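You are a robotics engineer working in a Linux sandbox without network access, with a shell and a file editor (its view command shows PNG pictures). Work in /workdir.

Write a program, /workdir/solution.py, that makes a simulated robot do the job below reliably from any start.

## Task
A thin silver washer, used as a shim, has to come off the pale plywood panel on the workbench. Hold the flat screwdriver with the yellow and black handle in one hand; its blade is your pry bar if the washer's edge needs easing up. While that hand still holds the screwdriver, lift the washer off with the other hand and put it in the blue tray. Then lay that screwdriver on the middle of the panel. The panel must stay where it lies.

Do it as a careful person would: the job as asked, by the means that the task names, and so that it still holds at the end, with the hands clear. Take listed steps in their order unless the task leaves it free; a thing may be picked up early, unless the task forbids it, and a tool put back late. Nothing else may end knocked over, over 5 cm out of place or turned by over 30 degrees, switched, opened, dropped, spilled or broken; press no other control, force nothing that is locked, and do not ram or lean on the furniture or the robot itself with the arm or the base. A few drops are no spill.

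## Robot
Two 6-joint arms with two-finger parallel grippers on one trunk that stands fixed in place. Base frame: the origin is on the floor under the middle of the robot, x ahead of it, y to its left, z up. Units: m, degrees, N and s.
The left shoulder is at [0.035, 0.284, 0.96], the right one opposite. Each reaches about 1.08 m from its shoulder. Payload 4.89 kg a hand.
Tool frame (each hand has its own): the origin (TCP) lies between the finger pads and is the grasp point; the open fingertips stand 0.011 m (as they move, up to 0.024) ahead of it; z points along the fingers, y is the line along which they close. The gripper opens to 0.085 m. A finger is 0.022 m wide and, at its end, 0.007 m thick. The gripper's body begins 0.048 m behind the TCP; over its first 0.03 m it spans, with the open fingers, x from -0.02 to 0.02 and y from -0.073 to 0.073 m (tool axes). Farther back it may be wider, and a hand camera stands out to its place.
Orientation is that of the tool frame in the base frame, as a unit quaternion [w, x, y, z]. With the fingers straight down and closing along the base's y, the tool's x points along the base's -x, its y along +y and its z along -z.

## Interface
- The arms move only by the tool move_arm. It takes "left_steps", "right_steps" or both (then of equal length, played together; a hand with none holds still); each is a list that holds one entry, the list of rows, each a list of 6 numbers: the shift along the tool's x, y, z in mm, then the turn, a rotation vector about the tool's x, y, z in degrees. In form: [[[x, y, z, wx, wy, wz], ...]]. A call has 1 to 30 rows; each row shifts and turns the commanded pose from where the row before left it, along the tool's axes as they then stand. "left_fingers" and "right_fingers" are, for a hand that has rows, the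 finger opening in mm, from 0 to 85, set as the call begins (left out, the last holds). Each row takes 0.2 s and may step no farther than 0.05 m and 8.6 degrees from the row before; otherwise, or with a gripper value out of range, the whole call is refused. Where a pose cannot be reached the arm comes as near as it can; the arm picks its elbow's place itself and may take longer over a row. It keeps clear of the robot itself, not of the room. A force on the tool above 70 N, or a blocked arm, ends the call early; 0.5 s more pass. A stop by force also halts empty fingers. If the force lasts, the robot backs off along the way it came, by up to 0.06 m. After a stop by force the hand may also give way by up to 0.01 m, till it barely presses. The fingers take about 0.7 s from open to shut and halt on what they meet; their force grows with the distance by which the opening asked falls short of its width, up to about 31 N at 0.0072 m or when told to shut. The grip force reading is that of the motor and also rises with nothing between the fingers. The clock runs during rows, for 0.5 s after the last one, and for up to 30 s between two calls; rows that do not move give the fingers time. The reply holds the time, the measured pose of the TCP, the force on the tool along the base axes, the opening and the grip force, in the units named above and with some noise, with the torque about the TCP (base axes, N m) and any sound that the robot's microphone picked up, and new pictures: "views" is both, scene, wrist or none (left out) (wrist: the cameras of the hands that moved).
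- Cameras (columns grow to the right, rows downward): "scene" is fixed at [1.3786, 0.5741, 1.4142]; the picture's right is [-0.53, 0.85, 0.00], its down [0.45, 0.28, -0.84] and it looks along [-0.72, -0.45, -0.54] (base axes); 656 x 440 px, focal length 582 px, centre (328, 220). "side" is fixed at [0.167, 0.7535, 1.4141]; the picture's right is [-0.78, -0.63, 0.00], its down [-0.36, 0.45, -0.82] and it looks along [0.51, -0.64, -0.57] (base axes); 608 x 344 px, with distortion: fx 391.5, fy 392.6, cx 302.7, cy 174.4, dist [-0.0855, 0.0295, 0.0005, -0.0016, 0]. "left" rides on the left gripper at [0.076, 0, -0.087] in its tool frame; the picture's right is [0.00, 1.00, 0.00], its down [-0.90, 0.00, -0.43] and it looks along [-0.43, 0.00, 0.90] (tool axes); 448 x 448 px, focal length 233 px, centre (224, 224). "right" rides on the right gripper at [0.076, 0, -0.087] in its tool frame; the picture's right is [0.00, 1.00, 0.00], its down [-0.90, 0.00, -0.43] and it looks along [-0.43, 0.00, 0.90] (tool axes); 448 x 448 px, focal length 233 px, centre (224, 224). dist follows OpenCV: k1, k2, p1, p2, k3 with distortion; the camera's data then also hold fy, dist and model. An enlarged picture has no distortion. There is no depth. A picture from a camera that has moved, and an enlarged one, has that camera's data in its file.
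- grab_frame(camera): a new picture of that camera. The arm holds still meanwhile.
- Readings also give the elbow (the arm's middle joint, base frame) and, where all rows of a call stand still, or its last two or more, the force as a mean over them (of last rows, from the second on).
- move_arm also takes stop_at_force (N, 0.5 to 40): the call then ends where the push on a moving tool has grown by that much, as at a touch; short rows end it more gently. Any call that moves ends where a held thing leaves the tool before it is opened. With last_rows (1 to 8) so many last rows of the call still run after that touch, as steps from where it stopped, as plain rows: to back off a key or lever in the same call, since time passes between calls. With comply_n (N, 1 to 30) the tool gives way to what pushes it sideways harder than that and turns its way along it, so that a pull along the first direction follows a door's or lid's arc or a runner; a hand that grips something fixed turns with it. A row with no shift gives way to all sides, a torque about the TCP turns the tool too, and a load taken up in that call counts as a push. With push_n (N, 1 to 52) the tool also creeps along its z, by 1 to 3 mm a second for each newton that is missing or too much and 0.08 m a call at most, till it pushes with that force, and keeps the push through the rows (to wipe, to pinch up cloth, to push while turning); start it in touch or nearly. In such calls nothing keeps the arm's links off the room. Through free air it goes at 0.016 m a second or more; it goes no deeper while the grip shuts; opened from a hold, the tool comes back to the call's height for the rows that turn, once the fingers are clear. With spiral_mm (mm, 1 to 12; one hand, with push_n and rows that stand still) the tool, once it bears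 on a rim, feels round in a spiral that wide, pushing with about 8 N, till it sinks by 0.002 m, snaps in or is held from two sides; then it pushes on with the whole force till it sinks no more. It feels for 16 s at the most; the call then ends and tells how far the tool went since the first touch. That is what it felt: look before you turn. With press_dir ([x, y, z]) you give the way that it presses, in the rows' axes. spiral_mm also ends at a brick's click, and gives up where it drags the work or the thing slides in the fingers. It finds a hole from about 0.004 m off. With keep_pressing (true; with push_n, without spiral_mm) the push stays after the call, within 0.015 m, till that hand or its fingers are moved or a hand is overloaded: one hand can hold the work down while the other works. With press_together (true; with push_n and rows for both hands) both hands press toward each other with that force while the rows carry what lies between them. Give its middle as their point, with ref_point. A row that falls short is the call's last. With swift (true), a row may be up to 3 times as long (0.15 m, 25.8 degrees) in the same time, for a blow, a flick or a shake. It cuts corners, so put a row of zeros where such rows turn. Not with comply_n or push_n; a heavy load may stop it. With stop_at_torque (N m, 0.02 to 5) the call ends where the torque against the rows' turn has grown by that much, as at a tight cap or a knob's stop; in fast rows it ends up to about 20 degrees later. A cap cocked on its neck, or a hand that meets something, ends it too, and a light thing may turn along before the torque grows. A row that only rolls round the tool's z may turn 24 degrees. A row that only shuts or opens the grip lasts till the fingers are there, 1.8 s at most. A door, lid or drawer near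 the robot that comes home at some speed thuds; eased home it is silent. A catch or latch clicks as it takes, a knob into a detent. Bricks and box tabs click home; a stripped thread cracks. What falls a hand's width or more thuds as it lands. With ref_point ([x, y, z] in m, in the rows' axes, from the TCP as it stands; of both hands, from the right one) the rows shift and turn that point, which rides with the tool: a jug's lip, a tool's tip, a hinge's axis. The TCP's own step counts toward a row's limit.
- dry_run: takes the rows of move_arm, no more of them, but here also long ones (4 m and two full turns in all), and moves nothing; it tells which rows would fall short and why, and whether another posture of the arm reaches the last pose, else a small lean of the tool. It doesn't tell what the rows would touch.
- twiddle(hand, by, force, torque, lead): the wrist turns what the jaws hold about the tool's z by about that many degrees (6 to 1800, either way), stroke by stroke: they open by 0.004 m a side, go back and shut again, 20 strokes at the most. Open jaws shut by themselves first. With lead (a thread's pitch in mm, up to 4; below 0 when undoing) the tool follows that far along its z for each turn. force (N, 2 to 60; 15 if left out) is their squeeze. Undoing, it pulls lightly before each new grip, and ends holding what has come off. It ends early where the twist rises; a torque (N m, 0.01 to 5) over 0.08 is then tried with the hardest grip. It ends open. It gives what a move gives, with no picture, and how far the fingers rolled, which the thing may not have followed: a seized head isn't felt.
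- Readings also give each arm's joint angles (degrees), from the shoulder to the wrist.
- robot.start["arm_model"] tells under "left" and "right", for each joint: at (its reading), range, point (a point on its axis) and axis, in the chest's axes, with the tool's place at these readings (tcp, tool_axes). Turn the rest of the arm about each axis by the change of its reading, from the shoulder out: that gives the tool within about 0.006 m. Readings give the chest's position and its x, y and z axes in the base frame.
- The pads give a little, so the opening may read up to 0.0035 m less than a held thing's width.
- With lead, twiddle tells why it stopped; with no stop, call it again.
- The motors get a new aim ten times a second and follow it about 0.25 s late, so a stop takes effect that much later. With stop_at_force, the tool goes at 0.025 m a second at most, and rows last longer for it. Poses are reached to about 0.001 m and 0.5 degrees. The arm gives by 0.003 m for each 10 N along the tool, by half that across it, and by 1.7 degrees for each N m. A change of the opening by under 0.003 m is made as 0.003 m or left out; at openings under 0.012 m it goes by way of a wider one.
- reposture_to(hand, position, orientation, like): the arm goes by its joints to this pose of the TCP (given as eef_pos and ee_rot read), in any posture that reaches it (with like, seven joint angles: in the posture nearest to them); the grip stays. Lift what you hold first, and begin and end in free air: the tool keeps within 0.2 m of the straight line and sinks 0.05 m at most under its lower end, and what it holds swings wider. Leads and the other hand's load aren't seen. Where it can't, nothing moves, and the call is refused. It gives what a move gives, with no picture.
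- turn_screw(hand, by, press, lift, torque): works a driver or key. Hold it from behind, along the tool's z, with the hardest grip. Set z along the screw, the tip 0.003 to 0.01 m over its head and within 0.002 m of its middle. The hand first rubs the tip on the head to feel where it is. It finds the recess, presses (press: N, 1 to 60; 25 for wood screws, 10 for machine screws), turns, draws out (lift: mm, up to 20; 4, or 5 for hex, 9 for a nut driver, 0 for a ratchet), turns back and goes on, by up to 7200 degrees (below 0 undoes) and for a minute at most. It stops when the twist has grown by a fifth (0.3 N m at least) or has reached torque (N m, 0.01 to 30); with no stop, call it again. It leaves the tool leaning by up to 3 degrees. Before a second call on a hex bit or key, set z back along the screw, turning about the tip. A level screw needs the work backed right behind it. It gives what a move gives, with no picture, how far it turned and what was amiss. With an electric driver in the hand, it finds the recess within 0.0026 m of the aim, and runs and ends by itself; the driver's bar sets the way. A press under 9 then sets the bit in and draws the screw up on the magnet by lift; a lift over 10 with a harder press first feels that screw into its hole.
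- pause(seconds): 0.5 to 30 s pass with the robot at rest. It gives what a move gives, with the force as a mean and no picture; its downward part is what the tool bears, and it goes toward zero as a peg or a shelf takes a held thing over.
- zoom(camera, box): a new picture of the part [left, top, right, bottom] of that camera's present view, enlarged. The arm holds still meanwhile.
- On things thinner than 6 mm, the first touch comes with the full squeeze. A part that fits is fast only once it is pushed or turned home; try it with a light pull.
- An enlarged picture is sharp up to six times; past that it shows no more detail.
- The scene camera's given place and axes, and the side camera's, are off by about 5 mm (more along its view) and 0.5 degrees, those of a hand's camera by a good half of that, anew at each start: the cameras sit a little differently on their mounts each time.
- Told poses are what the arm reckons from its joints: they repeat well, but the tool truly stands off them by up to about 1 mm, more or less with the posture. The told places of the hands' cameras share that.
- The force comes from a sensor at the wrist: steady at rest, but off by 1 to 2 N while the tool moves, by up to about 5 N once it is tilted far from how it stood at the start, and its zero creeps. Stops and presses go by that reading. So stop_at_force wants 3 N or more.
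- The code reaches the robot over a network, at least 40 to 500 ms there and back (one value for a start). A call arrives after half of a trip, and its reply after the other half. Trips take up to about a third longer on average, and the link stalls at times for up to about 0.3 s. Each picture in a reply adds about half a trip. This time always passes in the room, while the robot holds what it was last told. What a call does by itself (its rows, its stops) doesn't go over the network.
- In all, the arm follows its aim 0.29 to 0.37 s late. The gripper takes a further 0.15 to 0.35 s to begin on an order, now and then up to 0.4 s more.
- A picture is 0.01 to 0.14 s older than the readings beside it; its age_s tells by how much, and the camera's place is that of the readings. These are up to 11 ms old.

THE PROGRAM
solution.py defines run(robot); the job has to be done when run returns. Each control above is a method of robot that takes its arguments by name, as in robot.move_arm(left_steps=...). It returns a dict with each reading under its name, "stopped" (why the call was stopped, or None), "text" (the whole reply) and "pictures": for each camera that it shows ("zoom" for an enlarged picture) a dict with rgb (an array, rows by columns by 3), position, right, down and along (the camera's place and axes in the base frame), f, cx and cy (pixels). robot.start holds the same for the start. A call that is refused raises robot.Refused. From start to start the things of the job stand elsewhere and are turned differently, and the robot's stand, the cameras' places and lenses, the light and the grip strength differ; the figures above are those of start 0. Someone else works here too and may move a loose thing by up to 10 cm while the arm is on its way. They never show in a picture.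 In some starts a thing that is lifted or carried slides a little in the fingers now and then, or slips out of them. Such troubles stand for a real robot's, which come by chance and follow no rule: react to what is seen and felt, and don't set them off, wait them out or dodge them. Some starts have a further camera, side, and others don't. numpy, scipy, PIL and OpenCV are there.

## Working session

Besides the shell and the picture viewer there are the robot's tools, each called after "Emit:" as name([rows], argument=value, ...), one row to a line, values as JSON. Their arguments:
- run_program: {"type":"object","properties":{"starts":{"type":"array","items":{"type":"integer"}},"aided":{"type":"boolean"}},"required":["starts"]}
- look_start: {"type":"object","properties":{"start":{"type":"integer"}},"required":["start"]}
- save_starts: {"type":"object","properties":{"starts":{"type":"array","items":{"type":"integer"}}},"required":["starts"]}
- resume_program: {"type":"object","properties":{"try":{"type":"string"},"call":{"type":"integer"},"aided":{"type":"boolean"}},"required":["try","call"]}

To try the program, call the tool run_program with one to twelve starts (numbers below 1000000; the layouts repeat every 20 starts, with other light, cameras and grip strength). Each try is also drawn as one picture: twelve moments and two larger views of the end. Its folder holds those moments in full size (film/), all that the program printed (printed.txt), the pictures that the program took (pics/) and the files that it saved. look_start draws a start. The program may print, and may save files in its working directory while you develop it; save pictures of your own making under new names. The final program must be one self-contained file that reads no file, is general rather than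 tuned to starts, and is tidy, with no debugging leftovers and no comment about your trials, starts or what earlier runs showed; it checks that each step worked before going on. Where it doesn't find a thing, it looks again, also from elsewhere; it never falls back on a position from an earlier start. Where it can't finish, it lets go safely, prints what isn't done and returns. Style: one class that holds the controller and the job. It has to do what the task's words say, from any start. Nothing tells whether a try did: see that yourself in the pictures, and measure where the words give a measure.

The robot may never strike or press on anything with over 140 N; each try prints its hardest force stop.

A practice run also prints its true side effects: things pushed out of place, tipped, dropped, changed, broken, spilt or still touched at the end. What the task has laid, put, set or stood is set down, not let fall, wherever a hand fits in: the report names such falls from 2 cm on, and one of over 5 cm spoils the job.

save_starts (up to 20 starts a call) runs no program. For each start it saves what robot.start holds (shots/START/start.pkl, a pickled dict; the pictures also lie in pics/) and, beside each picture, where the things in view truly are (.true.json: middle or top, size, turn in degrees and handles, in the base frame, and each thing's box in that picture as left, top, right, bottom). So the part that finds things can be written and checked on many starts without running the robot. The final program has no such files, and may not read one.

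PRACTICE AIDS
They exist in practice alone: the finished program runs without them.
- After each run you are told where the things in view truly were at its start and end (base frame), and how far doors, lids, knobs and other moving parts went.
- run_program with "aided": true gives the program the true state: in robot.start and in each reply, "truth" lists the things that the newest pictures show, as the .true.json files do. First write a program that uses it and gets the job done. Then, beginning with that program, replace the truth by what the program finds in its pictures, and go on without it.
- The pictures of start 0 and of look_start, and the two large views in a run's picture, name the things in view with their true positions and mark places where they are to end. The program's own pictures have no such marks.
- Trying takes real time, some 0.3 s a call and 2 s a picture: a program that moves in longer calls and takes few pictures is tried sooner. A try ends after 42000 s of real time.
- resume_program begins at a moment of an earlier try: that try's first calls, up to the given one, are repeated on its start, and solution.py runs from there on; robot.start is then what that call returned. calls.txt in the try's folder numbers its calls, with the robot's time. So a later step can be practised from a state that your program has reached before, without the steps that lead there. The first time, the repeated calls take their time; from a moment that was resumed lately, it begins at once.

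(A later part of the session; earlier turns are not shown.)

Emit:
run_program(starts=[1000,1005,1009,1002,1010,1011,1019,1024,1001,1003], aided=true)

```text
start 1000: the program ran to its end; ended at 314 s after 133 calls; force stops 0; side effects: none; picture: runs/026_start1000/film.png
truly, at the start (base frame, m): flat screwdriver middle [0.701, 0.473, 0.765], turned 88.0 degrees; washer middle [0.83, -0.18, 0.762], turned 85.0 degrees; parts tray middle [0.73, -0.4, 0.763], turned 90.0 degrees; plywood back blank middle [0.76, -0.065, 0.755], turned 0.0 degrees; spray bottle trigger middle [0.873, -0.4, 0.975], turned to -0.0 degrees (shut 0.0, open 20.0); spray bottle middle [0.91, -0.4, 0.885], turned 0.0 degrees
truly, at the end (base frame, m): flat screwdriver middle [0.727, 0.392, 0.765], turned -90.0 degrees; washer middle [0.718, -0.362, 0.777], turned -28.0 degrees; parts tray middle [0.737, -0.426, 0.763], turned 90.0 degrees; plywood back blank middle [0.76, -0.065, 0.755], turned 0.0 degrees; spray bottle trigger middle [0.873, -0.4, 0.975], turned to -0.0 degrees (shut 0.0, open 20.0); spray bottle middle [0.91, -0.4, 0.885], turned 0.0 degrees; short screw middle [0.905, 0.43, 0.759], turned -50.0 degrees; long screw middle [0.914, 0.388, 0.759], turned 121.0 degrees; long screw middle [0.903, 0.348, 0.759], turned 27.0 degrees; parts tray middle [0.925, 0.39, 0.763], turned 90.0 degrees; short screw middle [0.939, 0.427, 0.759], turned -3.0 degrees; long screw middle [0.95, 0.394, 0.759], turned 168.0 degrees; long screw middle [0.947, 0.348, 0.759], turned 74.0 degrees; castor middle [0.911, 0.222, 0.776], turned 80.0 degrees; third swivel hood of the base middle [0.937, 0.228, 0.776], turned to -0.0 degrees (shut 0.0, open 360.0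); third twin wheel of the base middle [0.956, 0.232, 0.776], turned to 0.0 degrees (shut 0.0, open 360.0)
truly, parts that move: spray bottle trigger turns from 0 (shut) to 20 (open) degrees: -0 at the start, -0 to -0 on the way, -0 at the end; third swivel hood of the base turns from 0 (shut) to 360 (open) degrees: -0 at the start, -0 to -0 on the way, -0 at the end; third twin wheel of the base turns from 0 (shut) to 360 (open) degrees: 0 at the start, 0 to 0 on the way, 0 at the end
start past edge -150 in tray -152 z 0.762 tilt 0 -> picked at try 1
drop 0: past edge -19 in tray -24 z 0.762 tilt 180 -> picked at try 1
drop 5: past edge 1 in tray -4 z 0.772 tilt 120 -> picked at try 3
drop 10: past edge 15 in tray -14 z 0.751 tilt 180 -> picked at try 1
drop 16: past edge 15 in tray -14 z 0.751 tilt 180 -> picked at try 1
drop 24: past edge 19 in tray -10 z 0.751 tilt 0 -> picked at try 1
drop 32: past edge 32 in tray 0 z 0.777 tilt 0 -> picked at try 1

start 1005: the program ran to its end; ended at 128 s after 57 calls; force stops 0; side effects: washer was let fall 2 cm into its place; picture: runs/026_start1005/film.png
truly, at the start (base frame, m): flat screwdriver middle [0.718, 0.477, 0.765], turned 21.0 degrees; washer middle [0.722, -0.212, 0.762], turned -137.0 degrees; parts tray middle [0.73, -0.35, 0.763], turned 90.0 degrees; plywood back blank middle [0.76, -0.015, 0.755], turned 0.0 degrees; spray bottle trigger middle [0.873, -0.35, 0.975], turned to -0.0 degrees (shut 0.0, open 20.0); spray bottle middle [0.91, -0.35, 0.885], turned 0.0 degrees; castor middle [0.911, 0.272, 0.776], turned 80.0 degrees; third swivel hood of the base middle [0.937, 0.278, 0.776], turned to -0.0 degrees (shut 0.0, open 360.0); long screw middle [0.903, 0.398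, 0.759], turned 27.0 degrees; third twin wheel of the base middle [0.956, 0.282, 0.776], turned to 0.0 degrees (shut 0.0, open 360.0); long screw middle [0.914, 0.438, 0.759], turned 121.0 degrees; parts tray middle [0.925, 0.44, 0.763], turned 90.0 degrees; long screw middle [0.947, 0.398, 0.759], turned 74.0 degrees; short screw middle [0.905, 0.48, 0.759], turned -50.0 degrees; long screw middle [0.95, 0.444, 0.759], turned 168.0 degrees; short screw middle [0.939, 0.477, 0.759], turned -3.0 degrees
truly, at the end (base frame, m): flat screwdriver middle [0.727, 0.431, 0.765], turned -90.0 degrees; washer middle [0.735, -0.315, 0.755], turned 125.0 degrees; parts tray middle [0.739, -0.35, 0.763], turned 90.0 degrees; plywood back blank middle [0.76, -0.015, 0.755], turned 0.0 degrees; spray bottle trigger middle [0.873, -0.35, 0.975], turned to -0.0 degrees (shut 0.0, open 20.0); spray bottle middle [0.91, -0.35, 0.885], turned 0.0 degrees; short screw middle [0.905, 0.48, 0.759], turned -50.0 degrees; long screw middle [0.914, 0.438, 0.759], turned 121.0 degrees; long screw middle [0.903, 0.398, 0.759], turned 27.0 degrees; parts tray middle [0.925, 0.44, 0.763], turned 90.0 degrees; short screw middle [0.939, 0.477, 0.759], turned -3.0 degrees; long screw middle [0.95, 0.444, 0.759], turned 168.0 degrees; long screw middle [0.947, 0.398, 0.759], turned 74.0 degrees; castor middle [0.911, 0.272, 0.776], turned 80.0 degrees; tool drawer middle [0.785, 0.61, 0.625], slid to 0.0 (shut 0.0, open 0.36); third swivel hood of the base middle [0.937, 0.278, 0.776], turned to -0.0 degrees (shut 0.0, open 360.0)
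truly, parts that move: spray bottle trigger turns from 0 (shut) to 20 (open) degrees: -0 at the start, -0 to -0 on the way, -0 at the end; third swivel hood of the base turns from 0 (shut) to 360 (open) degrees: -0 at the start, -0 to -0 on the way, -0 at the end; third twin wheel of the base turns from 0 (shut) to 360 (open) degrees: 0 at the start, 0 to 0 on the way, 0 at the end; tool drawer slides from 0 (shut) to 360 (open) mm: 0 at the start, 0 to 0 on the way, 0 at the end
start past edge -68 in tray -72 z 0.762 tilt 0 -> picked at try 1
drop 0: past edge -17 in tray -23 z 0.762 tilt 180 -> picked at try 1
drop 5: past edge 6 in tray -1 z 0.777 tilt 180 -> picked at try 1
drop 10: past edge 35 in tray 29 z 0.755 tilt 0 -> counted as in tray after 0 past edge 35 in tray 29 z 0.755 tilt 0

start 1009: the program ran to its end; ended at 111 s after 43 calls; force stops 0; side effects: none; picture: runs/026_start1009/film.png
truly, at the start (base frame, m): flat screwdriver middle [0.8, 0.608, 0.765], turned -104.0 degrees; washer middle [0.73, -0.107, 0.762], turned 136.0 degrees; parts tray middle [0.73, -0.3, 0.763], turned 90.0 degrees; plywood back blank middle [0.76, 0.035, 0.755], turned 0.0 degrees; spray bottle trigger middle [0.873, -0.3, 0.975], turned to -0.0 degrees (shut 0.0, open 20.0); castor middle [0.911, 0.322, 0.776], turned 80.0 degrees; long screw middle [0.903, 0.448, 0.759], turned 27.0 degrees; third swivel hood of the base middle [0.937, 0.328, 0.776], turned to -0.0 degrees (shut 0.0, open 360.0); long screw middle [0.914, 0.488, 0.759], turned 121.0 degrees; short screw middle [0.905, 0.53, 0.759], turned -50.0 degrees; parts tray middle [0.925, 0.49, 0.763], turned 90.0 degrees; third twin wheel of the base middle [0.956, 0.332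, 0.776], turned to 0.0 degrees (shut 0.0, open 360.0); long screw middle [0.947, 0.448, 0.759], turned 74.0 degrees; spray bottle middle [0.91, -0.3, 0.885], turned 0.0 degrees; long screw middle [0.95, 0.494, 0.759], turned 168.0 degrees; short screw middle [0.939, 0.527, 0.759], turned -3.0 degrees
truly, at the end (base frame, m): flat screwdriver middle [0.728, 0.485, 0.765], turned -90.0 degrees; washer middle [0.725, -0.26, 0.755], turned -14.0 degrees; parts tray middle [0.733, -0.301, 0.763], turned 90.0 degrees; plywood back blank middle [0.76, 0.035, 0.755], turned 0.0 degrees; spray bottle trigger middle [0.873, -0.3, 0.975], turned to -0.0 degrees (shut 0.0, open 20.0); spray bottle middle [0.91, -0.3, 0.885], turned 0.0 degrees; short screw middle [0.905, 0.53, 0.759], turned -50.0 degrees; long screw middle [0.914, 0.488, 0.759], turned 121.0 degrees; long screw middle [0.903, 0.448, 0.759], turned 27.0 degrees; parts tray middle [0.925, 0.49, 0.763], turned 90.0 degrees; short screw middle [0.939, 0.527, 0.759], turned -3.0 degrees; long screw middle [0.95, 0.494, 0.759], turned 168.0 degrees; long screw middle [0.947, 0.448, 0.759], turned 74.0 degrees; castor middle [0.911, 0.322, 0.776], turned 80.0 degrees; third swivel hood of the base middle [0.937, 0.328, 0.776], turned to -0.0 degrees (shut 0.0, open 360.0); third twin wheel of the base middle [0.956, 0.332, 0.776], turned to 0.0 degrees (shut 0.0, open 360.0)
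truly, parts that move: spray bottle trigger turns from 0 (shut) to 20 (open) degrees: -0 at the start, -0 to -0 on the way, -0 at the end; third swivel hood of the base turns from 0 (shut) to 360 (open) degrees: -0 at the start, -0 to -0 on the way, -0 at the end; third twin wheel of the base turns from 0 (shut) to 360 (open) degrees: 0 at the start, 0 to 0 on the way, 0 at the end
start past edge -123 in tray -124 z 0.762 tilt 0 -> picked at try 1
drop 5: past edge 7 in tray 3 z 0.777 tilt 0 -> picked at try 1
drop 10: past edge 30 in tray 26 z 0.755 tilt 180 -> counted as in tray after 0 past edge 30 in tray 26 z 0.755 tilt 180

start 1002: the program ran to its end; ended at 262 s after 99 calls; force stops 0; side effects: none; picture: runs/026_start1002/film.png
truly, at the start (base frame, m): flat screwdriver middle [0.682, 0.373, 0.765], turned 101.0 degrees; washer middle [0.721, -0.077, 0.762], turned -113.0 degrees; parts tray middle [0.686, -0.37, 0.763], turned -12.0 degrees; plywood back blank middle [0.76, -0.015, 0.755], turned 0.0 degrees; spray bottle trigger middle [0.873, -0.35, 0.975], turned to -0.0 degrees (shut 0.0, open 20.0); spray bottle middle [0.91, -0.35, 0.885], turned 0.0 degrees; castor middle [0.911, 0.272, 0.776], turned 80.0 degrees; long screw middle [0.903, 0.398, 0.759], turned 27.0 degrees; third swivel hood of the base middle [0.937, 0.278, 0.776], turned to -0.0 degrees (shut 0.0, open 360.0)
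truly, at the end (base frame, m): flat screwdriver middle [0.728, 0.435, 0.765], turned -91.0 degrees; washer middle [0.68, -0.298, 0.751], turned 72.0 degrees; parts tray middle [0.686, -0.37, 0.763], turned -12.0 degrees; plywood back blank middle [0.76, -0.015, 0.755], turned 0.0 degrees; spray bottle trigger middle [0.873, -0.35, 0.975], turned to -0.0 degrees (shut 0.0, open 20.0); spray bottle middle [0.91, -0.35, 0.885], turned 0.0 degrees; short screw middle [0.905, 0.48, 0.759], turned -50.0 degrees; long screw middle [0.914, 0.438, 0.759], turned 121.0 degrees; long screw middle [0.903, 0.398, 0.759], turned 27.0 degrees; parts tray middle [0.925, 0.44, 0.763], turned 90.0 degrees; short screw middle [0.939, 0.477, 0.759], turned -3.0 degrees; long screw middle [0.95, 0.444, 0.759], turned 168.0 degrees; long screw middle [0.947, 0.398, 0.759], turned 74.0 degrees; castor middle [0.911, 0.272, 0.776], turned 80.0 degrees; third swivel hood of the base middle [0.937, 0.278, 0.776], turned to -0.0 degrees (shut 0.0, open 360.0); third twin wheel of the base middle [0.956, 0.282, 0.776], turned to 0.0 degrees (shut 0.0, open 360.0)
truly, parts that move: spray bottle trigger turns from 0 (shut) to 20 (open) degrees: -0 at the start, -0 to -0 on the way, -0 at the end; third swivel hood of the base turns from 0 (shut) to 360 (open) degrees: -0 at the start, -0 to -0 on the way, -0 at the end; third twin wheel of the base turns from 0 (shut) to 360 (open) degrees: 0 at the start, 0 to 0 on the way, 0 at the end; spares drawer slides from 0 (shut) to 360 (open) mm: 0 at the start, 0 to 0 on the way, 0 at the end
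start past edge -203 in tray -241 z 0.762 tilt 0 -> picked at try 1
drop 5: past edge 9 in tray -27 z 0.757 tilt 31 -> picked at try 1
drop 10: past edge 13 in tray -26 z 0.751 tilt 0 -> picked at try 1
drop 16: past edge 19 in tray -18 z 0.751 tilt 0 -> picked at try 1
drop 24: past edge 18 in tray -19 z 0.751 tilt 180 -> picked at try 1
drop 32: past edge 18 in tray -19 z 0.751 tilt 0 -> picked at try 1

start 1010: the program ran to its end; ended at 275 s after 127 calls; force stops 0; side effects: none; picture: runs/026_start1010/film.png
truly, at the start (base frame, m): flat screwdriver middle [0.8, 0.455, 0.765], turned -64.0 degrees; washer middle [0.753, -0.145, 0.762], turned 140.0 degrees; parts tray middle [0.721, -0.419, 0.763], turned -179.0 degrees; plywood back blank middle [0.81, -0.065, 0.755], turned 0.0 degrees; spray bottle trigger middle [0.923, -0.4, 0.975], turned to -0.0 degrees (shut 0.0, open 20.0); spray bottle middle [0.96, -0.4, 0.885], turned 0.0 degrees; castor middle [0.961, 0.222, 0.776], turned 80.0 degrees; long screw middle [0.953, 0.348, 0.759], turned 27.0 degrees; third swivel hood of the base middle [0.987, 0.228, 0.776], turned to -0.0 degrees (shut 0.0, open 360.0)
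truly, at the end (base frame, m): flat screwdriver middle [0.777, 0.382, 0.765], turned -90.0 degrees; washer middle [0.703, -0.361, 0.751], turned -107.0 degrees; parts tray middle [0.721, -0.421, 0.763], turned -178.0 degrees; plywood back blank middle [0.81, -0.065, 0.755], turned 0.0 degrees; spray bottle trigger middle [0.923, -0.4, 0.975], turned to -0.0 degrees (shut 0.0, open 20.0); short screw middle [0.955, 0.43, 0.759], turned -50.0 degrees; long screw middle [0.964, 0.388, 0.759], turned 121.0 degrees; long screw middle [0.953, 0.348, 0.759], turned 27.0 degrees; parts tray middle [0.975, 0.39, 0.763], turned 90.0 degrees; spray bottle middle [0.96, -0.4, 0.885], turned 0.0 degrees; short screw middle [0.989, 0.427, 0.759], turned -3.0 degrees; long screw middle [1.0, 0.394, 0.759], turned 168.0 degrees; long screw middle [0.997, 0.348, 0.759], turned 74.0 degrees; castor middle [0.961, 0.222, 0.776], turned 80.0 degrees; third swivel hood of the base middle [0.987, 0.228, 0.776], turned to -0.0 degrees (shut 0.0, open 360.0); third twin wheel of the base middle [1.006, 0.232, 0.776], turned to 0.0 degrees (shut 0.0, open 360.0)
truly, parts that move: spray bottle trigger turns from 0 (shut) to 20 (open) degrees: -0 at the start, -0 to -0 on the way, -0 at the end; third swivel hood of the base turns from 0 (shut) to 360 (open) degrees: -0 at the start, -0 to -0 on the way, -0 at the end; third twin wheel of the base turns from 0 (shut) to 360 (open) degrees: 0 at the start, 0 to 0 on the way, 0 at the end; spares drawer slides from 0 (shut) to 360 (open) mm: 0 at the start, 0 to 0 on the way, 0 at the end
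start past edge -185 in tray -220 z 0.762 tilt 0 -> picked at try 1
drop 0: past edge 9 in tray -28 z 0.757 tilt 31 -> picked at try 1
drop 5: past edge 12 in tray -25 z 0.751 tilt 180 -> picked at try 2
drop 10: past edge 11 in tray -26 z 0.791 tilt 173 -> picked at try 1
drop 16: past edge 16 in tray -21 z 0.791 tilt 173 -> picked at try 1
drop 24: past edge 26 in tray -11 z 0.751 tilt 180 -> picked at try 1
drop 32: past edge 30 in tray -9 z 0.751 tilt 0 -> picked at try 1

start 1011: the program ran to its end; ended at 331 s after 153 calls; force stops 1, the hardest at 70 N; side effects: none; picture: runs/026_start1011/film.png
truly, at the start (base frame, m): flat screwdriver middle [0.745, 0.35, 0.765], turned 1.0 degrees; washer middle [0.798, -0.029, 0.762], turned -127.0 degrees; parts tray middle [0.725, -0.416, 0.763], turned 156.0 degrees; plywood back blank middle [0.76, -0.065, 0.755], turned 0.0 degrees; spray bottle trigger middle [0.873, -0.4, 0.975], turned to -0.0 degrees (shut 0.0, open 20.0)
truly, at the end (base frame, m): flat screwdriver middle [0.726, 0.384, 0.762], turned -93.0 degrees; washer middle [0.72, -0.358, 0.751], turned -157.0 degrees; parts tray middle [0.724, -0.425, 0.763], turned 162.0 degrees; plywood back blank middle [0.76, -0.065, 0.755], turned 0.0 degrees; spray bottle trigger middle [0.873, -0.4, 0.975], turned to -0.0 degrees (shut 0.0, open 20.0); spray bottle middle [0.91, -0.4, 0.885], turned 0.0 degrees; short screw middle [0.905, 0.43, 0.759], turned -50.0 degrees; long screw middle [0.914, 0.388, 0.759], turned 121.0 degrees; long screw middle [0.903, 0.348, 0.759], turned 27.0 degrees; parts tray middle [0.925, 0.39, 0.763], turned 90.0 degrees; long screw middle [0.947, 0.348, 0.759], turned 74.0 degrees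; castor middle [0.911, 0.222, 0.776], turned 80.0 degrees; tool drawer middle [0.785, 0.56, 0.625], slid to 0.0 (shut 0.0, open 0.36); third swivel hood of the base middle [0.937, 0.228, 0.776], turned to -0.0 degrees (shut 0.0, open 360.0); third twin wheel of the base middle [0.956, 0.232, 0.776], turned to 0.0 degrees (shut 0.0, open 360.0); screwdriver middle [0.999, 0.509, 0.762], turned -3.0 degrees
truly, parts that move: spray bottle trigger turns from 0 (shut) to 20 (open) degrees: -0 at the start, -0 to -0 on the way, -0 at the end; third swivel hood of the base turns from 0 (shut) to 360 (open) degrees: -0 at the start, -0 to -0 on the way, -0 at the end; third twin wheel of the base turns from 0 (shut) to 360 (open) degrees: 0 at the start, 0 to 0 on the way, 0 at the end; tool drawer slides from 0 (shut) to 360 (open) mm: 0 at the start, 0 to 0 on the way, 0 at the end; spares drawer slides from 0 (shut) to 360 (open) mm: 0 at the start, 0 to 0 on the way, 0 at the end
start past edge -301 in tray -330 z 0.762 tilt 0 -> picked at try 2
drop 0: past edge -1 in tray -25 z 0.762 tilt 0 -> picked at try 2
drop 5: past edge 17 in tray -29 z 0.751 tilt 180 -> picked at try 1
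drop 10: past edge 11 in tray -20 z 0.79 tilt 173 -> picked at try 1
drop 16: past edge 16 in tray -23 z 0.751 tilt 180 -> picked at try 1
drop 24: past edge 25 in tray -12 z 0.79 tilt 173 -> picked at try 2
drop 32: past edge 28 in tray -12 z 0.751 tilt 0 -> picked at try 1

start 1019: the program ran to its end; ended at 249 s after 99 calls; force stops 0; side effects: none; picture: runs/026_start1019/film.png
truly, at the start (base frame, m): flat screwdriver middle [0.78, 0.597, 0.765], turned -146.0 degrees; washer middle [0.853, -0.019, 0.762], turned -103.0 degrees; parts tray middle [0.756, -0.364, 0.763], turned -160.0 degrees; plywood back blank middle [0.81, -0.015, 0.755], turned 0.0 degrees; long screw middle [0.953, 0.398, 0.759], turned 27.0 degrees; long screw middle [0.964, 0.438, 0.759], turned 121.0 degrees; short screw middle [0.955, 0.48, 0.759], turned -50.0 degrees; castor middle [0.961, 0.272, 0.776], turned 80.0 degrees; parts tray middle [0.975, 0.44, 0.763], turned 90.0 degrees; third swivel hood of the base middle [0.987, 0.278, 0.776], turned to -0.0 degrees (shut 0.0, open 360.0); long screw middle [0.997, 0.398, 0.759], turned 74.0 degrees; spray bottle trigger middle [0.923, -0.35, 0.975], turned to -0.0 degrees (shut 0.0, open 20.0); long screw middle [1.0, 0.444, 0.759], turned 168.0 degrees; short screw middle [0.989, 0.477, 0.759], turned -3.0 degrees; third twin wheel of the base middle [1.006, 0.282, 0.776], turned to 0.0 degrees (shut 0.0, open 360.0)
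truly, at the end (base frame, m): flat screwdriver middle [0.777, 0.44, 0.765], turned -90.0 degrees; washer middle [0.738, -0.293, 0.751], turned -147.0 degrees; parts tray middle [0.756, -0.372, 0.763], turned -165.0 degrees; plywood back blank middle [0.81, -0.015, 0.755], turned 0.0 degrees; spray bottle trigger middle [0.923, -0.35, 0.975], turned to -0.0 degrees (shut 0.0, open 20.0); spray bottle middle [0.96, -0.35, 0.885], turned 0.0 degrees; parts tray middle [0.975, 0.44, 0.763], turned 90.0 degrees; castor middle [0.961, 0.272, 0.776], turned 80.0 degrees; third swivel hood of the base middle [0.987, 0.278, 0.776], turned to -0.0 degrees (shut 0.0, open 360.0); third twin wheel of the base middle [1.006, 0.282, 0.776], turned to 0.0 degrees (shut 0.0, open 360.0); screwdriver middle [1.049, 0.559, 0.762], turned -3.0 degrees; castor middle [1.081, 0.258, 0.776], turned 100.0 degrees; fourth swivel hood of the base middle [1.103, 0.274, 0.776], turned to -0.0 degrees (shut 0.0, open 360.0); fourth twin wheel of the base middle [1.12, 0.284, 0.776], turned to 0.0 degrees (shut 0.0, open 360.0)
truly, parts that move: third swivel hood of the base turns from 0 (shut) to 360 (open) degrees: -0 at the start, -0 to -0 on the way, -0 at the end; spray bottle trigger turns from 0 (shut) to 20 (open) degrees: -0 at the start, -0 to -0 on the way, -0 at the end; third twin wheel of the base turns from 0 (shut) to 360 (open) degrees: 0 at the start, 0 to 0 on the way, 0 at the end; fourth swivel hood of the base turns from 0 (shut) to 360 (open) degrees: -0 at the start, -0 to -0 on the way, -0 at the end; fourth twin wheel of the base turns from 0 (shut) to 360 (open) degrees: 0 at the start, 0 to 0 on the way, 0 at the end
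start past edge -261 in tray -233 z 0.762 tilt 0 -> picked at try 1
drop 5: past edge 8 in tray -23 z 0.757 tilt 33 -> picked at try 1
drop 10: past edge 9 in tray -21 z 0.796 tilt 40 -> picked at try 1
drop 16: past edge 16 in tray -26 z 0.79 tilt 173 -> picked at try 1
drop 24: past edge 23 in tray -19 z 0.79 tilt 173 -> picked at try 1
drop 32: past edge 13 in tray -30 z 0.751 tilt 0 -> picked at try 1

start 1024: the program ran to its end; ended at 234 s after 107 calls; force stops 0; side effects: none; picture: runs/026_start1024/film.png
truly, at the start (base frame, m): flat screwdriver middle [0.679, 0.454, 0.765], turned -104.0 degrees; washer middle [0.764, 0.13, 0.762], turned -7.0 degrees; parts tray middle [0.675, -0.353, 0.763], turned 0.0 degrees; plywood back blank middle [0.76, -0.015, 0.755], turned 0.0 degrees; spray bottle trigger middle [0.873, -0.35, 0.975], turned to -0.0 degrees (shut 0.0, open 20.0)
truly, at the end (base frame, m): flat screwdriver middle [0.728, 0.443, 0.765], turned -90.0 degrees; washer middle [0.664, -0.309, 0.777], turned 5.0 degrees; parts tray middle [0.678, -0.357, 0.763], turned 0.0 degrees; plywood back blank middle [0.76, -0.015, 0.755], turned 0.0 degrees; spray bottle trigger middle [0.873, -0.35, 0.975], turned to -0.0 degrees (shut 0.0, open 20.0); short screw middle [0.905, 0.48, 0.759], turned -50.0 degrees; long screw middle [0.914, 0.438, 0.759], turned 121.0 degrees; spray bottle middle [0.91, -0.35, 0.885], turned 0.0 degrees; long screw middle [0.903, 0.398, 0.759], turned 27.0 degrees; parts tray middle [0.925, 0.44, 0.763], turned 90.0 degrees; short screw middle [0.939, 0.477, 0.759], turned -3.0 degrees; long screw middle [0.95, 0.444, 0.759], turned 168.0 degrees; long screw middle [0.947, 0.398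, 0.759], turned 74.0 degrees; castor middle [0.911, 0.272, 0.776], turned 80.0 degrees; third swivel hood of the base middle [0.937, 0.278, 0.776], turned to -0.0 degrees (shut 0.0, open 360.0); third twin wheel of the base middle [0.956, 0.282, 0.776], turned to 0.0 degrees (shut 0.0, open 360.0)
truly, parts that move: spray bottle trigger turns from 0 (shut) to 20 (open) degrees: -0 at the start, -0 to -0 on the way, -0 at the end; third swivel hood of the base turns from 0 (shut) to 360 (open) degrees: -0 at the start, -0 to -0 on the way, -0 at the end; third twin wheel of the base turns from 0 (shut) to 360 (open) degrees: 0 at the start, 0 to 0 on the way, 0 at the end; fourth swivel hood of the base turns from 0 (shut) to 360 (open) degrees: -0 at the start, -0 to -0 on the way, -0 at the end; spares drawer slides from 0 (shut) to 360 (open) mm: 0 at the start, 0 to 0 on the way, 0 at the end
start past edge -410 in tray -428 z 0.762 tilt 0 -> picked at try 1
drop 5: past edge -266 in tray -284 z 0.762 tilt 0 -> picked at try 1
drop 10: past edge -46 in tray -68 z 0.762 tilt 0 -> picked at try 2
drop 16: past edge 10 in tray -12 z 0.757 tilt 151 -> picked at try 1
drop 24: past edge 14 in tray -11 z 0.751 tilt 0 -> picked at try 1
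drop 32: past edge 29 in tray 3 z 0.777 tilt 0 -> picked at try 1

start 1001: the program ran to its end; ended at 281 s after 127 calls; force stops 0; side effects: none; picture: runs/026_start1001/film.png
truly, at the start (base frame, m): flat screwdriver middle [0.76, 0.482, 0.765], turned -14.0 degrees; washer middle [0.863, -0.201, 0.762], turned -138.0 degrees; parts tray middle [0.814, -0.366, 0.763], turned 161.0 degrees; plywood back blank middle [0.81, -0.015, 0.755], turned 0.0 degrees; spray bottle trigger middle [0.923, -0.35, 0.975], turned to -0.0 degrees (shut 0.0, open 20.0); spray bottle middle [0.96, -0.35, 0.885], turned 0.0 degrees; castor middle [0.961, 0.272, 0.776], turned 80.0 degrees
truly, at the end (base frame, m): flat screwdriver middle [0.78, 0.432, 0.765], turned -89.0 degrees; washer middle [0.803, -0.311, 0.751], turned 177.0 degrees; parts tray middle [0.813, -0.378, 0.763], turned 168.0 degrees; plywood back blank middle [0.81, -0.015, 0.755], turned 0.0 degrees; spray bottle trigger middle [0.923, -0.35, 0.975], turned to -0.0 degrees (shut 0.0, open 20.0); spray bottle middle [0.96, -0.35, 0.885], turned 0.0 degrees; short screw middle [0.955, 0.48, 0.759], turned -50.0 degrees; long screw middle [0.964, 0.438, 0.759], turned 121.0 degrees; long screw middle [0.953, 0.398, 0.759], turned 27.0 degrees; parts tray middle [0.975, 0.44, 0.763], turned 90.0 degrees; short screw middle [0.989, 0.477, 0.759], turned -3.0 degrees; long screw middle [1.0, 0.444, 0.759], turned 168.0 degrees; long screw middle [0.997, 0.398, 0.759], turned 74.0 degrees; castor middle [0.961, 0.272, 0.776], turned 80.0 degrees; tool drawer middle [0.835, 0.61, 0.625], slid to 0.0 (shut 0.0, open 0.36); third swivel hood of the base middle [0.987, 0.278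, 0.776], turned to -0.0 degrees (shut 0.0, open 360.0)
truly, parts that move: spray bottle trigger turns from 0 (shut) to 20 (open) degrees: -0 at the start, -0 to -0 on the way, -0 at the end; tool drawer slides from 0 (shut) to 360 (open) mm: 0 at the start, 0 to 0 on the way, 0 at the end; third swivel hood of the base turns from 0 (shut) to 360 (open) degrees: -0 at the start, -0 to -0 on the way, -0 at the end; third twin wheel of the base turns from 0 (shut) to 360 (open) degrees: 0 at the start, 0 to 0 on the way, 0 at the end
start past edge -79 in tray -122 z 0.762 tilt 0 -> picked at try 1
drop -6: past edge -4 in tray -32 z 0.762 tilt 0 -> picked at try 1
drop 0: past edge 20 in tray -9 z 0.751 tilt 180 -> picked at try 1
drop 5: past edge 8 in tray -32 z 0.757 tilt 147 -> picked at try 1
drop 10: past edge 12 in tray -29 z 0.796 tilt 141 -> picked at try 1
drop 16: past edge 18 in tray -22 z 0.789 tilt 173 -> picked at try 1
drop 24: past edge 26 in tray -13 z 0.79 tilt 173 -> picked at try 1
drop 32: past edge 31 in tray -9 z 0.751 tilt 0 -> picked at try 1

start 1003: the program ran to its end; ended at 189 s after 85 calls; force stops 0; side effects: none; picture: runs/026_start1003/film.png
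truly, at the start (base frame, m): flat screwdriver middle [0.71, 0.436, 0.765], turned 125.0 degrees; washer middle [0.621, -0.046, 0.762], turned 117.0 degrees; parts tray middle [0.702, -0.362, 0.763], turned -176.0 degrees; plywood back blank middle [0.71, -0.015, 0.755], turned 0.0 degrees; spray bottle trigger middle [0.823, -0.35, 0.975], turned to -0.0 degrees (shut 0.0, open 20.0); spray bottle middle [0.86, -0.35, 0.885], turned 0.0 degrees; castor middle [0.861, 0.272, 0.776], turned 80.0 degrees; third swivel hood of the base middle [0.887, 0.278, 0.776], turned to -0.0 degrees (shut 0.0, open 360.0); long screw middle [0.853, 0.398, 0.759], turned 27.0 degrees
truly, at the end (base frame, m): flat screwdriver middle [0.678, 0.438, 0.765], turned -90.0 degrees; washer middle [0.688, -0.295, 0.751], turned 14.0 degrees; parts tray middle [0.702, -0.362, 0.763], turned -176.0 degrees; plywood back blank middle [0.71, -0.015, 0.755], turned 0.0 degrees; spray bottle trigger middle [0.823, -0.35, 0.975], turned to -0.0 degrees (shut 0.0, open 20.0); spray bottle middle [0.86, -0.35, 0.885], turned 0.0 degrees; short screw middle [0.855, 0.48, 0.759], turned -50.0 degrees; long screw middle [0.864, 0.438, 0.759], turned 121.0 degrees; long screw middle [0.853, 0.398, 0.759], turned 27.0 degrees; parts tray middle [0.875, 0.44, 0.763], turned 90.0 degrees; long screw middle [0.9, 0.444, 0.759], turned 168.0 degrees; long screw middle [0.897, 0.398, 0.759], turned 74.0 degrees; castor middle [0.861, 0.272, 0.776], turned 80.0 degrees; third swivel hood of the base middle [0.887, 0.278, 0.776], turned to -0.0 degrees (shut 0.0, open 360.0); third twin wheel of the base middle [0.906, 0.282, 0.776], turned to 0.0 degrees (shut 0.0, open 360.0); screwdriver middle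 [0.949, 0.559, 0.762], turned -3.0 degrees
truly, parts that move: spray bottle trigger turns from 0 (shut) to 20 (open) degrees: -0 at the start, -0 to -0 on the way, -0 at the end; third swivel hood of the base turns from 0 (shut) to 360 (open) degrees: -0 at the start, -0 to -0 on the way, -0 at the end; third twin wheel of the base turns from 0 (shut) to 360 (open) degrees: 0 at the start, 0 to 0 on the way, 0 at the end; fourth swivel hood of the base turns from 0 (shut) to 360 (open) degrees: -0 at the start, -0 to -0 on the way, -0 at the end; fourth twin wheel of the base turns from 0 (shut) to 360 (open) degrees: 0 at the start, 0 to 0 on the way, 0 at the end; spares drawer slides from 0 (shut) to 360 (open) mm: 0 at the start, 0 to 0 on the way, 0 at the end
start past edge -234 in tray -267 z 0.762 tilt 0 -> picked at try 1
drop 10: past edge 20 in tray -12 z 0.751 tilt 0 -> picked at try 1
drop 16: past edge 16 in tray -16 z 0.751 tilt 0 -> picked at try 1
drop 24: past edge 15 in tray -16 z 0.751 tilt 180 -> picked at try 1
drop 32: past edge 14 in tray -18 z 0.751 tilt 0 -> picked at try 1
```

```bash
cd /workdir && grep -n -i -B12 -A8 "70" runs/026_start1011/log.txt | grep -i -B12 -A8 "force.*above\|above.*70\|overload\|limit" | cut -c1-260 | head -60; grep -n -v "fit\|left the tool" runs/026_start1011/log.txt | grep -v "TOUCH" | awk '{ if (length($0)>150) print }' | cut -c1-300 | head -20
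```

```text
37-  42.0 left  n= 7 f=None [0.7302, 0.4499, 0.8138] yaw=-2 roll=0.12 lean=0 F=[-0.4, -0.8, -0.8] wL=0.0301 wR=0.0851   
38-  45.3 left  n=13 f=None [0.7304, 0.45, 0.8134] yaw=-90 roll=0.00 lean=0 F=[-0.7, -0.6, -0.3] wL=0.0301 wR=0.0851   
39-   look right
40-      fit tray camz=1.175 lev=0.7503 half=0.33 [ 0.724  -0.4133] yaw=155.0 score=0.99 err [-1.   2.7] dyaw -1.0 truth [0.725, -0.416, 0.763] tilt 0
41-      fit washer camz=1.175 lev=0.7613 half=0.16 [ 0.8    -0.0293] yaw=0.0 score=21.62 err [ 2.  -0.3] dyaw -53.0 truth [0.798, -0.029, 0.762] tilt 0
42-  50.0 right n=12 f=0.085 [0.7999, -0.0289, 0.8714] yaw=30 roll=-0.30 lean=0 F=[-0.1, 0.4, 0.2] wL=0.0301 wR=0.0851   
43-      fit washer camz=0.957 lev=0.7613 half=0.13 [ 0.797  -0.0293] yaw=0.0 score=20.60 err [-1.  -0.3] dyaw -53.0 truth [0.798, -0.029, 0.762] tilt 0
44-  52.6 right n= 5 f=0.042 [0.7968, -0.0294, 0.8012] yaw=30 roll=-0.06 lean=0 F=[0.4, 0.6, 0.0] wL=0.0301 wR=0.0423   
45-      fit washer camz=0.887 lev=0.7613 half=0.03 [ 0.797  -0.0293] yaw=0.0 score=11.98 err [-1.  -0.3] dyaw -53.0 truth [0.798, -0.029, 0.762] tilt 0
46-  53.8 right n= 1 f=None [0.7969, -0.0293, 0.7978] yaw=30 roll=-0.06 lean=0 F=[0.0, 1.1, 0.5] wL=0.0301 wR=0.0423   
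47-  56.5 right n=20 f=None [0.7968, -0.0294, 0.7829] yaw=30 roll=-0.03 lean=0 F=[0.4, 0.5, 0.9] wL=0.0301 wR=0.0423 TOUCH stopped in row 10 (right hand): the force on the tool changed by as much as was asked; the commanded pose now  
48-  59.0 right n= 5 f=0.021 [0.7974, -0.0294, 0.7846] yaw=30 roll=0.22 lean=0 F=[-0.4, 0.5, 3.7] wL=0.0301 wR=0.0234   
49:  60.3 right n= 4 f=None [0.797, -0.0295, 0.7873] yaw=30 roll=0.33 lean=0 F=[-0.1, 0.7, 1.2] wL=0.0301 wR=0.0206 TOUCH stopped in row 4 (right hand): the force on the tool passed its limit at 70 N (the readings are from after the 
50:  63.6 right n= 5 f=0.0346 [0.7972, -0.0293, 0.7873] yaw=30 roll=0.33 lean=0 F=[0.0, 0.7, 1.0] wL=0.0301 wR=0.0347   ['stops so far: 1, the hardest at 70 N']
51:  64.9 right n= 3 f=None [0.7973, -0.0294, 0.8267] yaw=30 roll=-0.06 lean=0 F=[0.0, 0.3, -0.3] wL=0.0301 wR=0.0347   ['stops so far: 1, the hardest at 70 N']
52:  67.0 right n= 4 f=0.085 [0.7971, -0.0291, 0.8798] yaw=30 roll=-0.14 lean=8 F=[-0.2, 0.8, -0.4] wL=0.0301 wR=0.0851   ['stops so far: 1, the hardest at 70 N']
53-      fit tray camz=0.954 lev=0.7498 half=0.03 [ 0.724  -0.4133] yaw=0.0 score=0.00 err [-1.   2.7] dyaw 24.0 truth [0.725, -0.416, 0.763] tilt 0
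54-      fit washer camz=0.954 lev=0.7608 half=0.08 [ 0.7953 -0.0254] yaw=0.0 score=15.80 err [-0.7 -0.4] dyaw -50.0 truth [0.796, -0.025, 0.762] tilt 0
55:  69.0 right n= 4 f=0.085 [0.7954, -0.0251, 0.8707] yaw=30 roll=0.11 lean=0 F=[-0.2, 0.7, 0.9] wL=0.0301 wR=0.0851   ['stops so far: 1, the hardest at 70 N']
56-      fit washer camz=0.956 lev=0.7608 half=0.13 [ 0.7953 -0.0254] yaw=0.0 score=21.46 err [-0.7 -0.4] dyaw -50.0 truth [0.796, -0.025, 0.762] tilt 0
57:  72.3 right n= 5 f=0.042 [0.7952, -0.0253, 0.8012] yaw=30 roll=0.14 lean=0 F=[-0.3, 0.8, 0.5] wL=0.0301 wR=0.042   ['stops so far: 1, the hardest at 70 N']
50:  63.6 right n= 5 f=0.0346 [0.7972, -0.0293, 0.7873] yaw=30 roll=0.33 lean=0 F=[0.0, 0.7, 1.0] wL=0.0301 wR=0.0347   ['stops so far: 1, the hardest at 70 N']
51:  64.9 right n= 3 f=None [0.7973, -0.0294, 0.8267] yaw=30 roll=-0.06 lean=0 F=[0.0, 0.3, -0.3] wL=0.0301 wR=0.0347   ['stops so far: 1, the hardest at 70 N']
52:  67.0 right n= 4 f=0.085 [0.7971, -0.0291, 0.8798] yaw=30 roll=-0.14 lean=8 F=[-0.2, 0.8, -0.4] wL=0.0301 wR=0.0851   ['stops so far: 1, the hardest at 70 N']
55:  69.0 right n= 4 f=0.085 [0.7954, -0.0251, 0.8707] yaw=30 roll=0.11 lean=0 F=[-0.2, 0.7, 0.9] wL=0.0301 wR=0.0851   ['stops so far: 1, the hardest at 70 N']
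57:  72.3 right n= 5 f=0.042 [0.7952, -0.0253, 0.8012] yaw=30 roll=0.14 lean=0 F=[-0.3, 0.8, 0.5] wL=0.0301 wR=0.042   ['stops so far: 1, the hardest at 70 N']
59:  73.5 right n= 1 f=None [0.7952, -0.0256, 0.7972] yaw=30 roll=0.13 lean=0 F=[-0.7, 1.3, 0.3] wL=0.0301 wR=0.042   ['stops so far: 1, the hardest at 70 N']
61:  78.6 right n= 5 f=0.021 [0.7951, -0.0253, 0.7847] yaw=30 roll=0.05 lean=0 F=[-0.9, 0.0, 4.2] wL=0.0301 wR=0.0234   ['stops so far: 1, the hardest at 70 N']
63:  81.5 right n= 3 f=None [0.7953, -0.0255, 0.8124] yaw=30 roll=0.03 lean=0 F=[0.4, 0.1, -0.3] wL=0.0301 wR=0.0234   ['stops so far: 1, the hardest at 70 N']
64:  84.6 right n=11 f=None [0.7115, -0.3305, 0.8116] yaw=-0 roll=-0.34 lean=7 F=[0.1, 0.9, -0.6] wL=0.0301 wR=0.0234   ['stops so far: 1, the hardest at 70 N']
65:  86.7 right n= 5 f=0.028 [0.711, -0.3298, 0.8116] yaw=-0 roll=-0.46 lean=7 F=[0.1, 0.9, -0.5] wL=0.0301 wR=0.0276   ['stops so far: 1, the hardest at 70 N']
67:  88.8 right n= 5 f=0.0416 [0.7111, -0.3298, 0.8116] yaw=-0 roll=-0.46 lean=7 F=[0.0, 1.1, -0.5] wL=0.0301 wR=0.0416   ['stops so far: 1, the hardest at 70 N']
68:  90.2 right n= 3 f=None [0.7116, -0.3303, 0.8517] yaw=0 roll=0.11 lean=7 F=[-0.1, 0.8, -0.7] wL=0.0301 wR=0.0416   ['stops so far: 1, the hardest at 70 N']
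69:  92.1 right n= 3 f=0.085 [0.711, -0.3303, 0.8796] yaw=-0 roll=0.35 lean=8 F=[-0.3, 0.5, 0.0] wL=0.0301 wR=0.0847   ['stops so far: 1, the hardest at 70 N']
72:  93.4 right n= 1 f=None [0.7112, -0.3302, 0.8796] yaw=-0 roll=0.00 lean=8 F=[-0.1, 0.3, 0.0] wL=0.0301 wR=0.0847   ['stops so far: 1, the hardest at 70 N']
73:  97.2 right n=15 f=0.042 [0.7135, -0.2524, 0.8594] yaw=90 roll=0.08 lean=0 F=[-0.5, 0.0, -0.6] wL=0.0301 wR=0.0416   ['stops so far: 1, the hardest at 70 N']
75:  98.7 right n= 3 f=None [0.714, -0.3238, 0.8097] yaw=90 roll=-0.32 lean=0 F=[0.2, 0.7, 0.1] wL=0.0301 wR=0.0416   ['stops so far: 1, the hardest at 70 N']
77: 102.9 right n= 1 f=None [0.7138, -0.3241, 0.7875] yaw=90 roll=0.32 lean=0 F=[0.1, 0.5, 0.3] wL=0.0301 wR=0.0416   ['stops so far: 1, the hardest at 70 N']
79: 107.0 right n= 5 f=0.021 [0.7137, -0.3236, 0.7846] yaw=90 roll=0.00 lean=0 F=[-0.2, 0.5, 5.0] wL=0.0301 wR=0.0231   ['stops so far: 1, the hardest at 70 N']
82: 112.9 right n= 5 f=0.0346 [0.7136, -0.3235, 0.8116] yaw=90 roll=-0.00 lean=0 F=[-0.4, 0.8, 0.3] wL=0.0301 wR=0.0347   ['stops so far: 1, the hardest at 70 N']
83: 114.2 right n= 3 f=None [0.7133, -0.3234, 0.8515] yaw=90 roll=-0.00 lean=0 F=[-0.4, 1.3, 0.5] wL=0.0301 wR=0.0347   ['stops so far: 1, the hardest at 70 N']
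```

```bash
cd /workdir && grep -l "passed its limit" runs/*/log.txt; grep -B2 -h "passed its limit" runs/025*/log.txt runs/02[0-4]*/log.txt | cut -c1-200
```

```text
runs/010_start0/log.txt
runs/015_start0/log.txt
runs/015_start1/log.txt
runs/015_start3/log.txt
runs/015_start7/log.txt
runs/016_start1/log.txt
runs/016_start101/log.txt
runs/016_start121/log.txt
runs/016_start141/log.txt
runs/016_start161/log.txt
runs/016_start181/log.txt
runs/016_start201/log.txt
runs/016_start221/log.txt
runs/016_start241/log.txt
runs/016_start41/log.txt
runs/016_start61/log.txt
runs/016_start81/log.txt
runs/017_start1/log.txt
runs/017_start101/log.txt
runs/017_start121/log.txt
runs/017_start141/log.txt
runs/017_start181/log.txt
runs/017_start41/log.txt
runs/017_start61/log.txt
runs/017_start81/log.txt
runs/018_start161/log.txt
runs/018_start181/log.txt
runs/025_start1011/log.txt
runs/026_start1011/log.txt
  43.0 right n= 1 f=None [0.7964, -0.0302, 0.797] yaw=30 roll=0.41 lean=0 F=[-0.4, 1.0, -0.2] wL=0.0329 wR=0.0423   
  45.6 right n=20 f=None [0.7963, -0.03, 0.783] yaw=30 roll=0.41 lean=0 F=[-0.8, 0.6, 1.7] wL=0.0329 wR=0.0423 TOUCH stopped in row 10 (right hand): the force on the tool changed by as much as was ask
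  47.3 right n= 5 f=0.021 [0.7965, -0.0304, 0.7874] yaw=30 roll=0.30 lean=0 F=[0.0, -0.8, 5.7] wL=0.0329 wR=0.0168  stopped in row 4 (right hand): the force on the tool passed its limit at 70 N (the r
```

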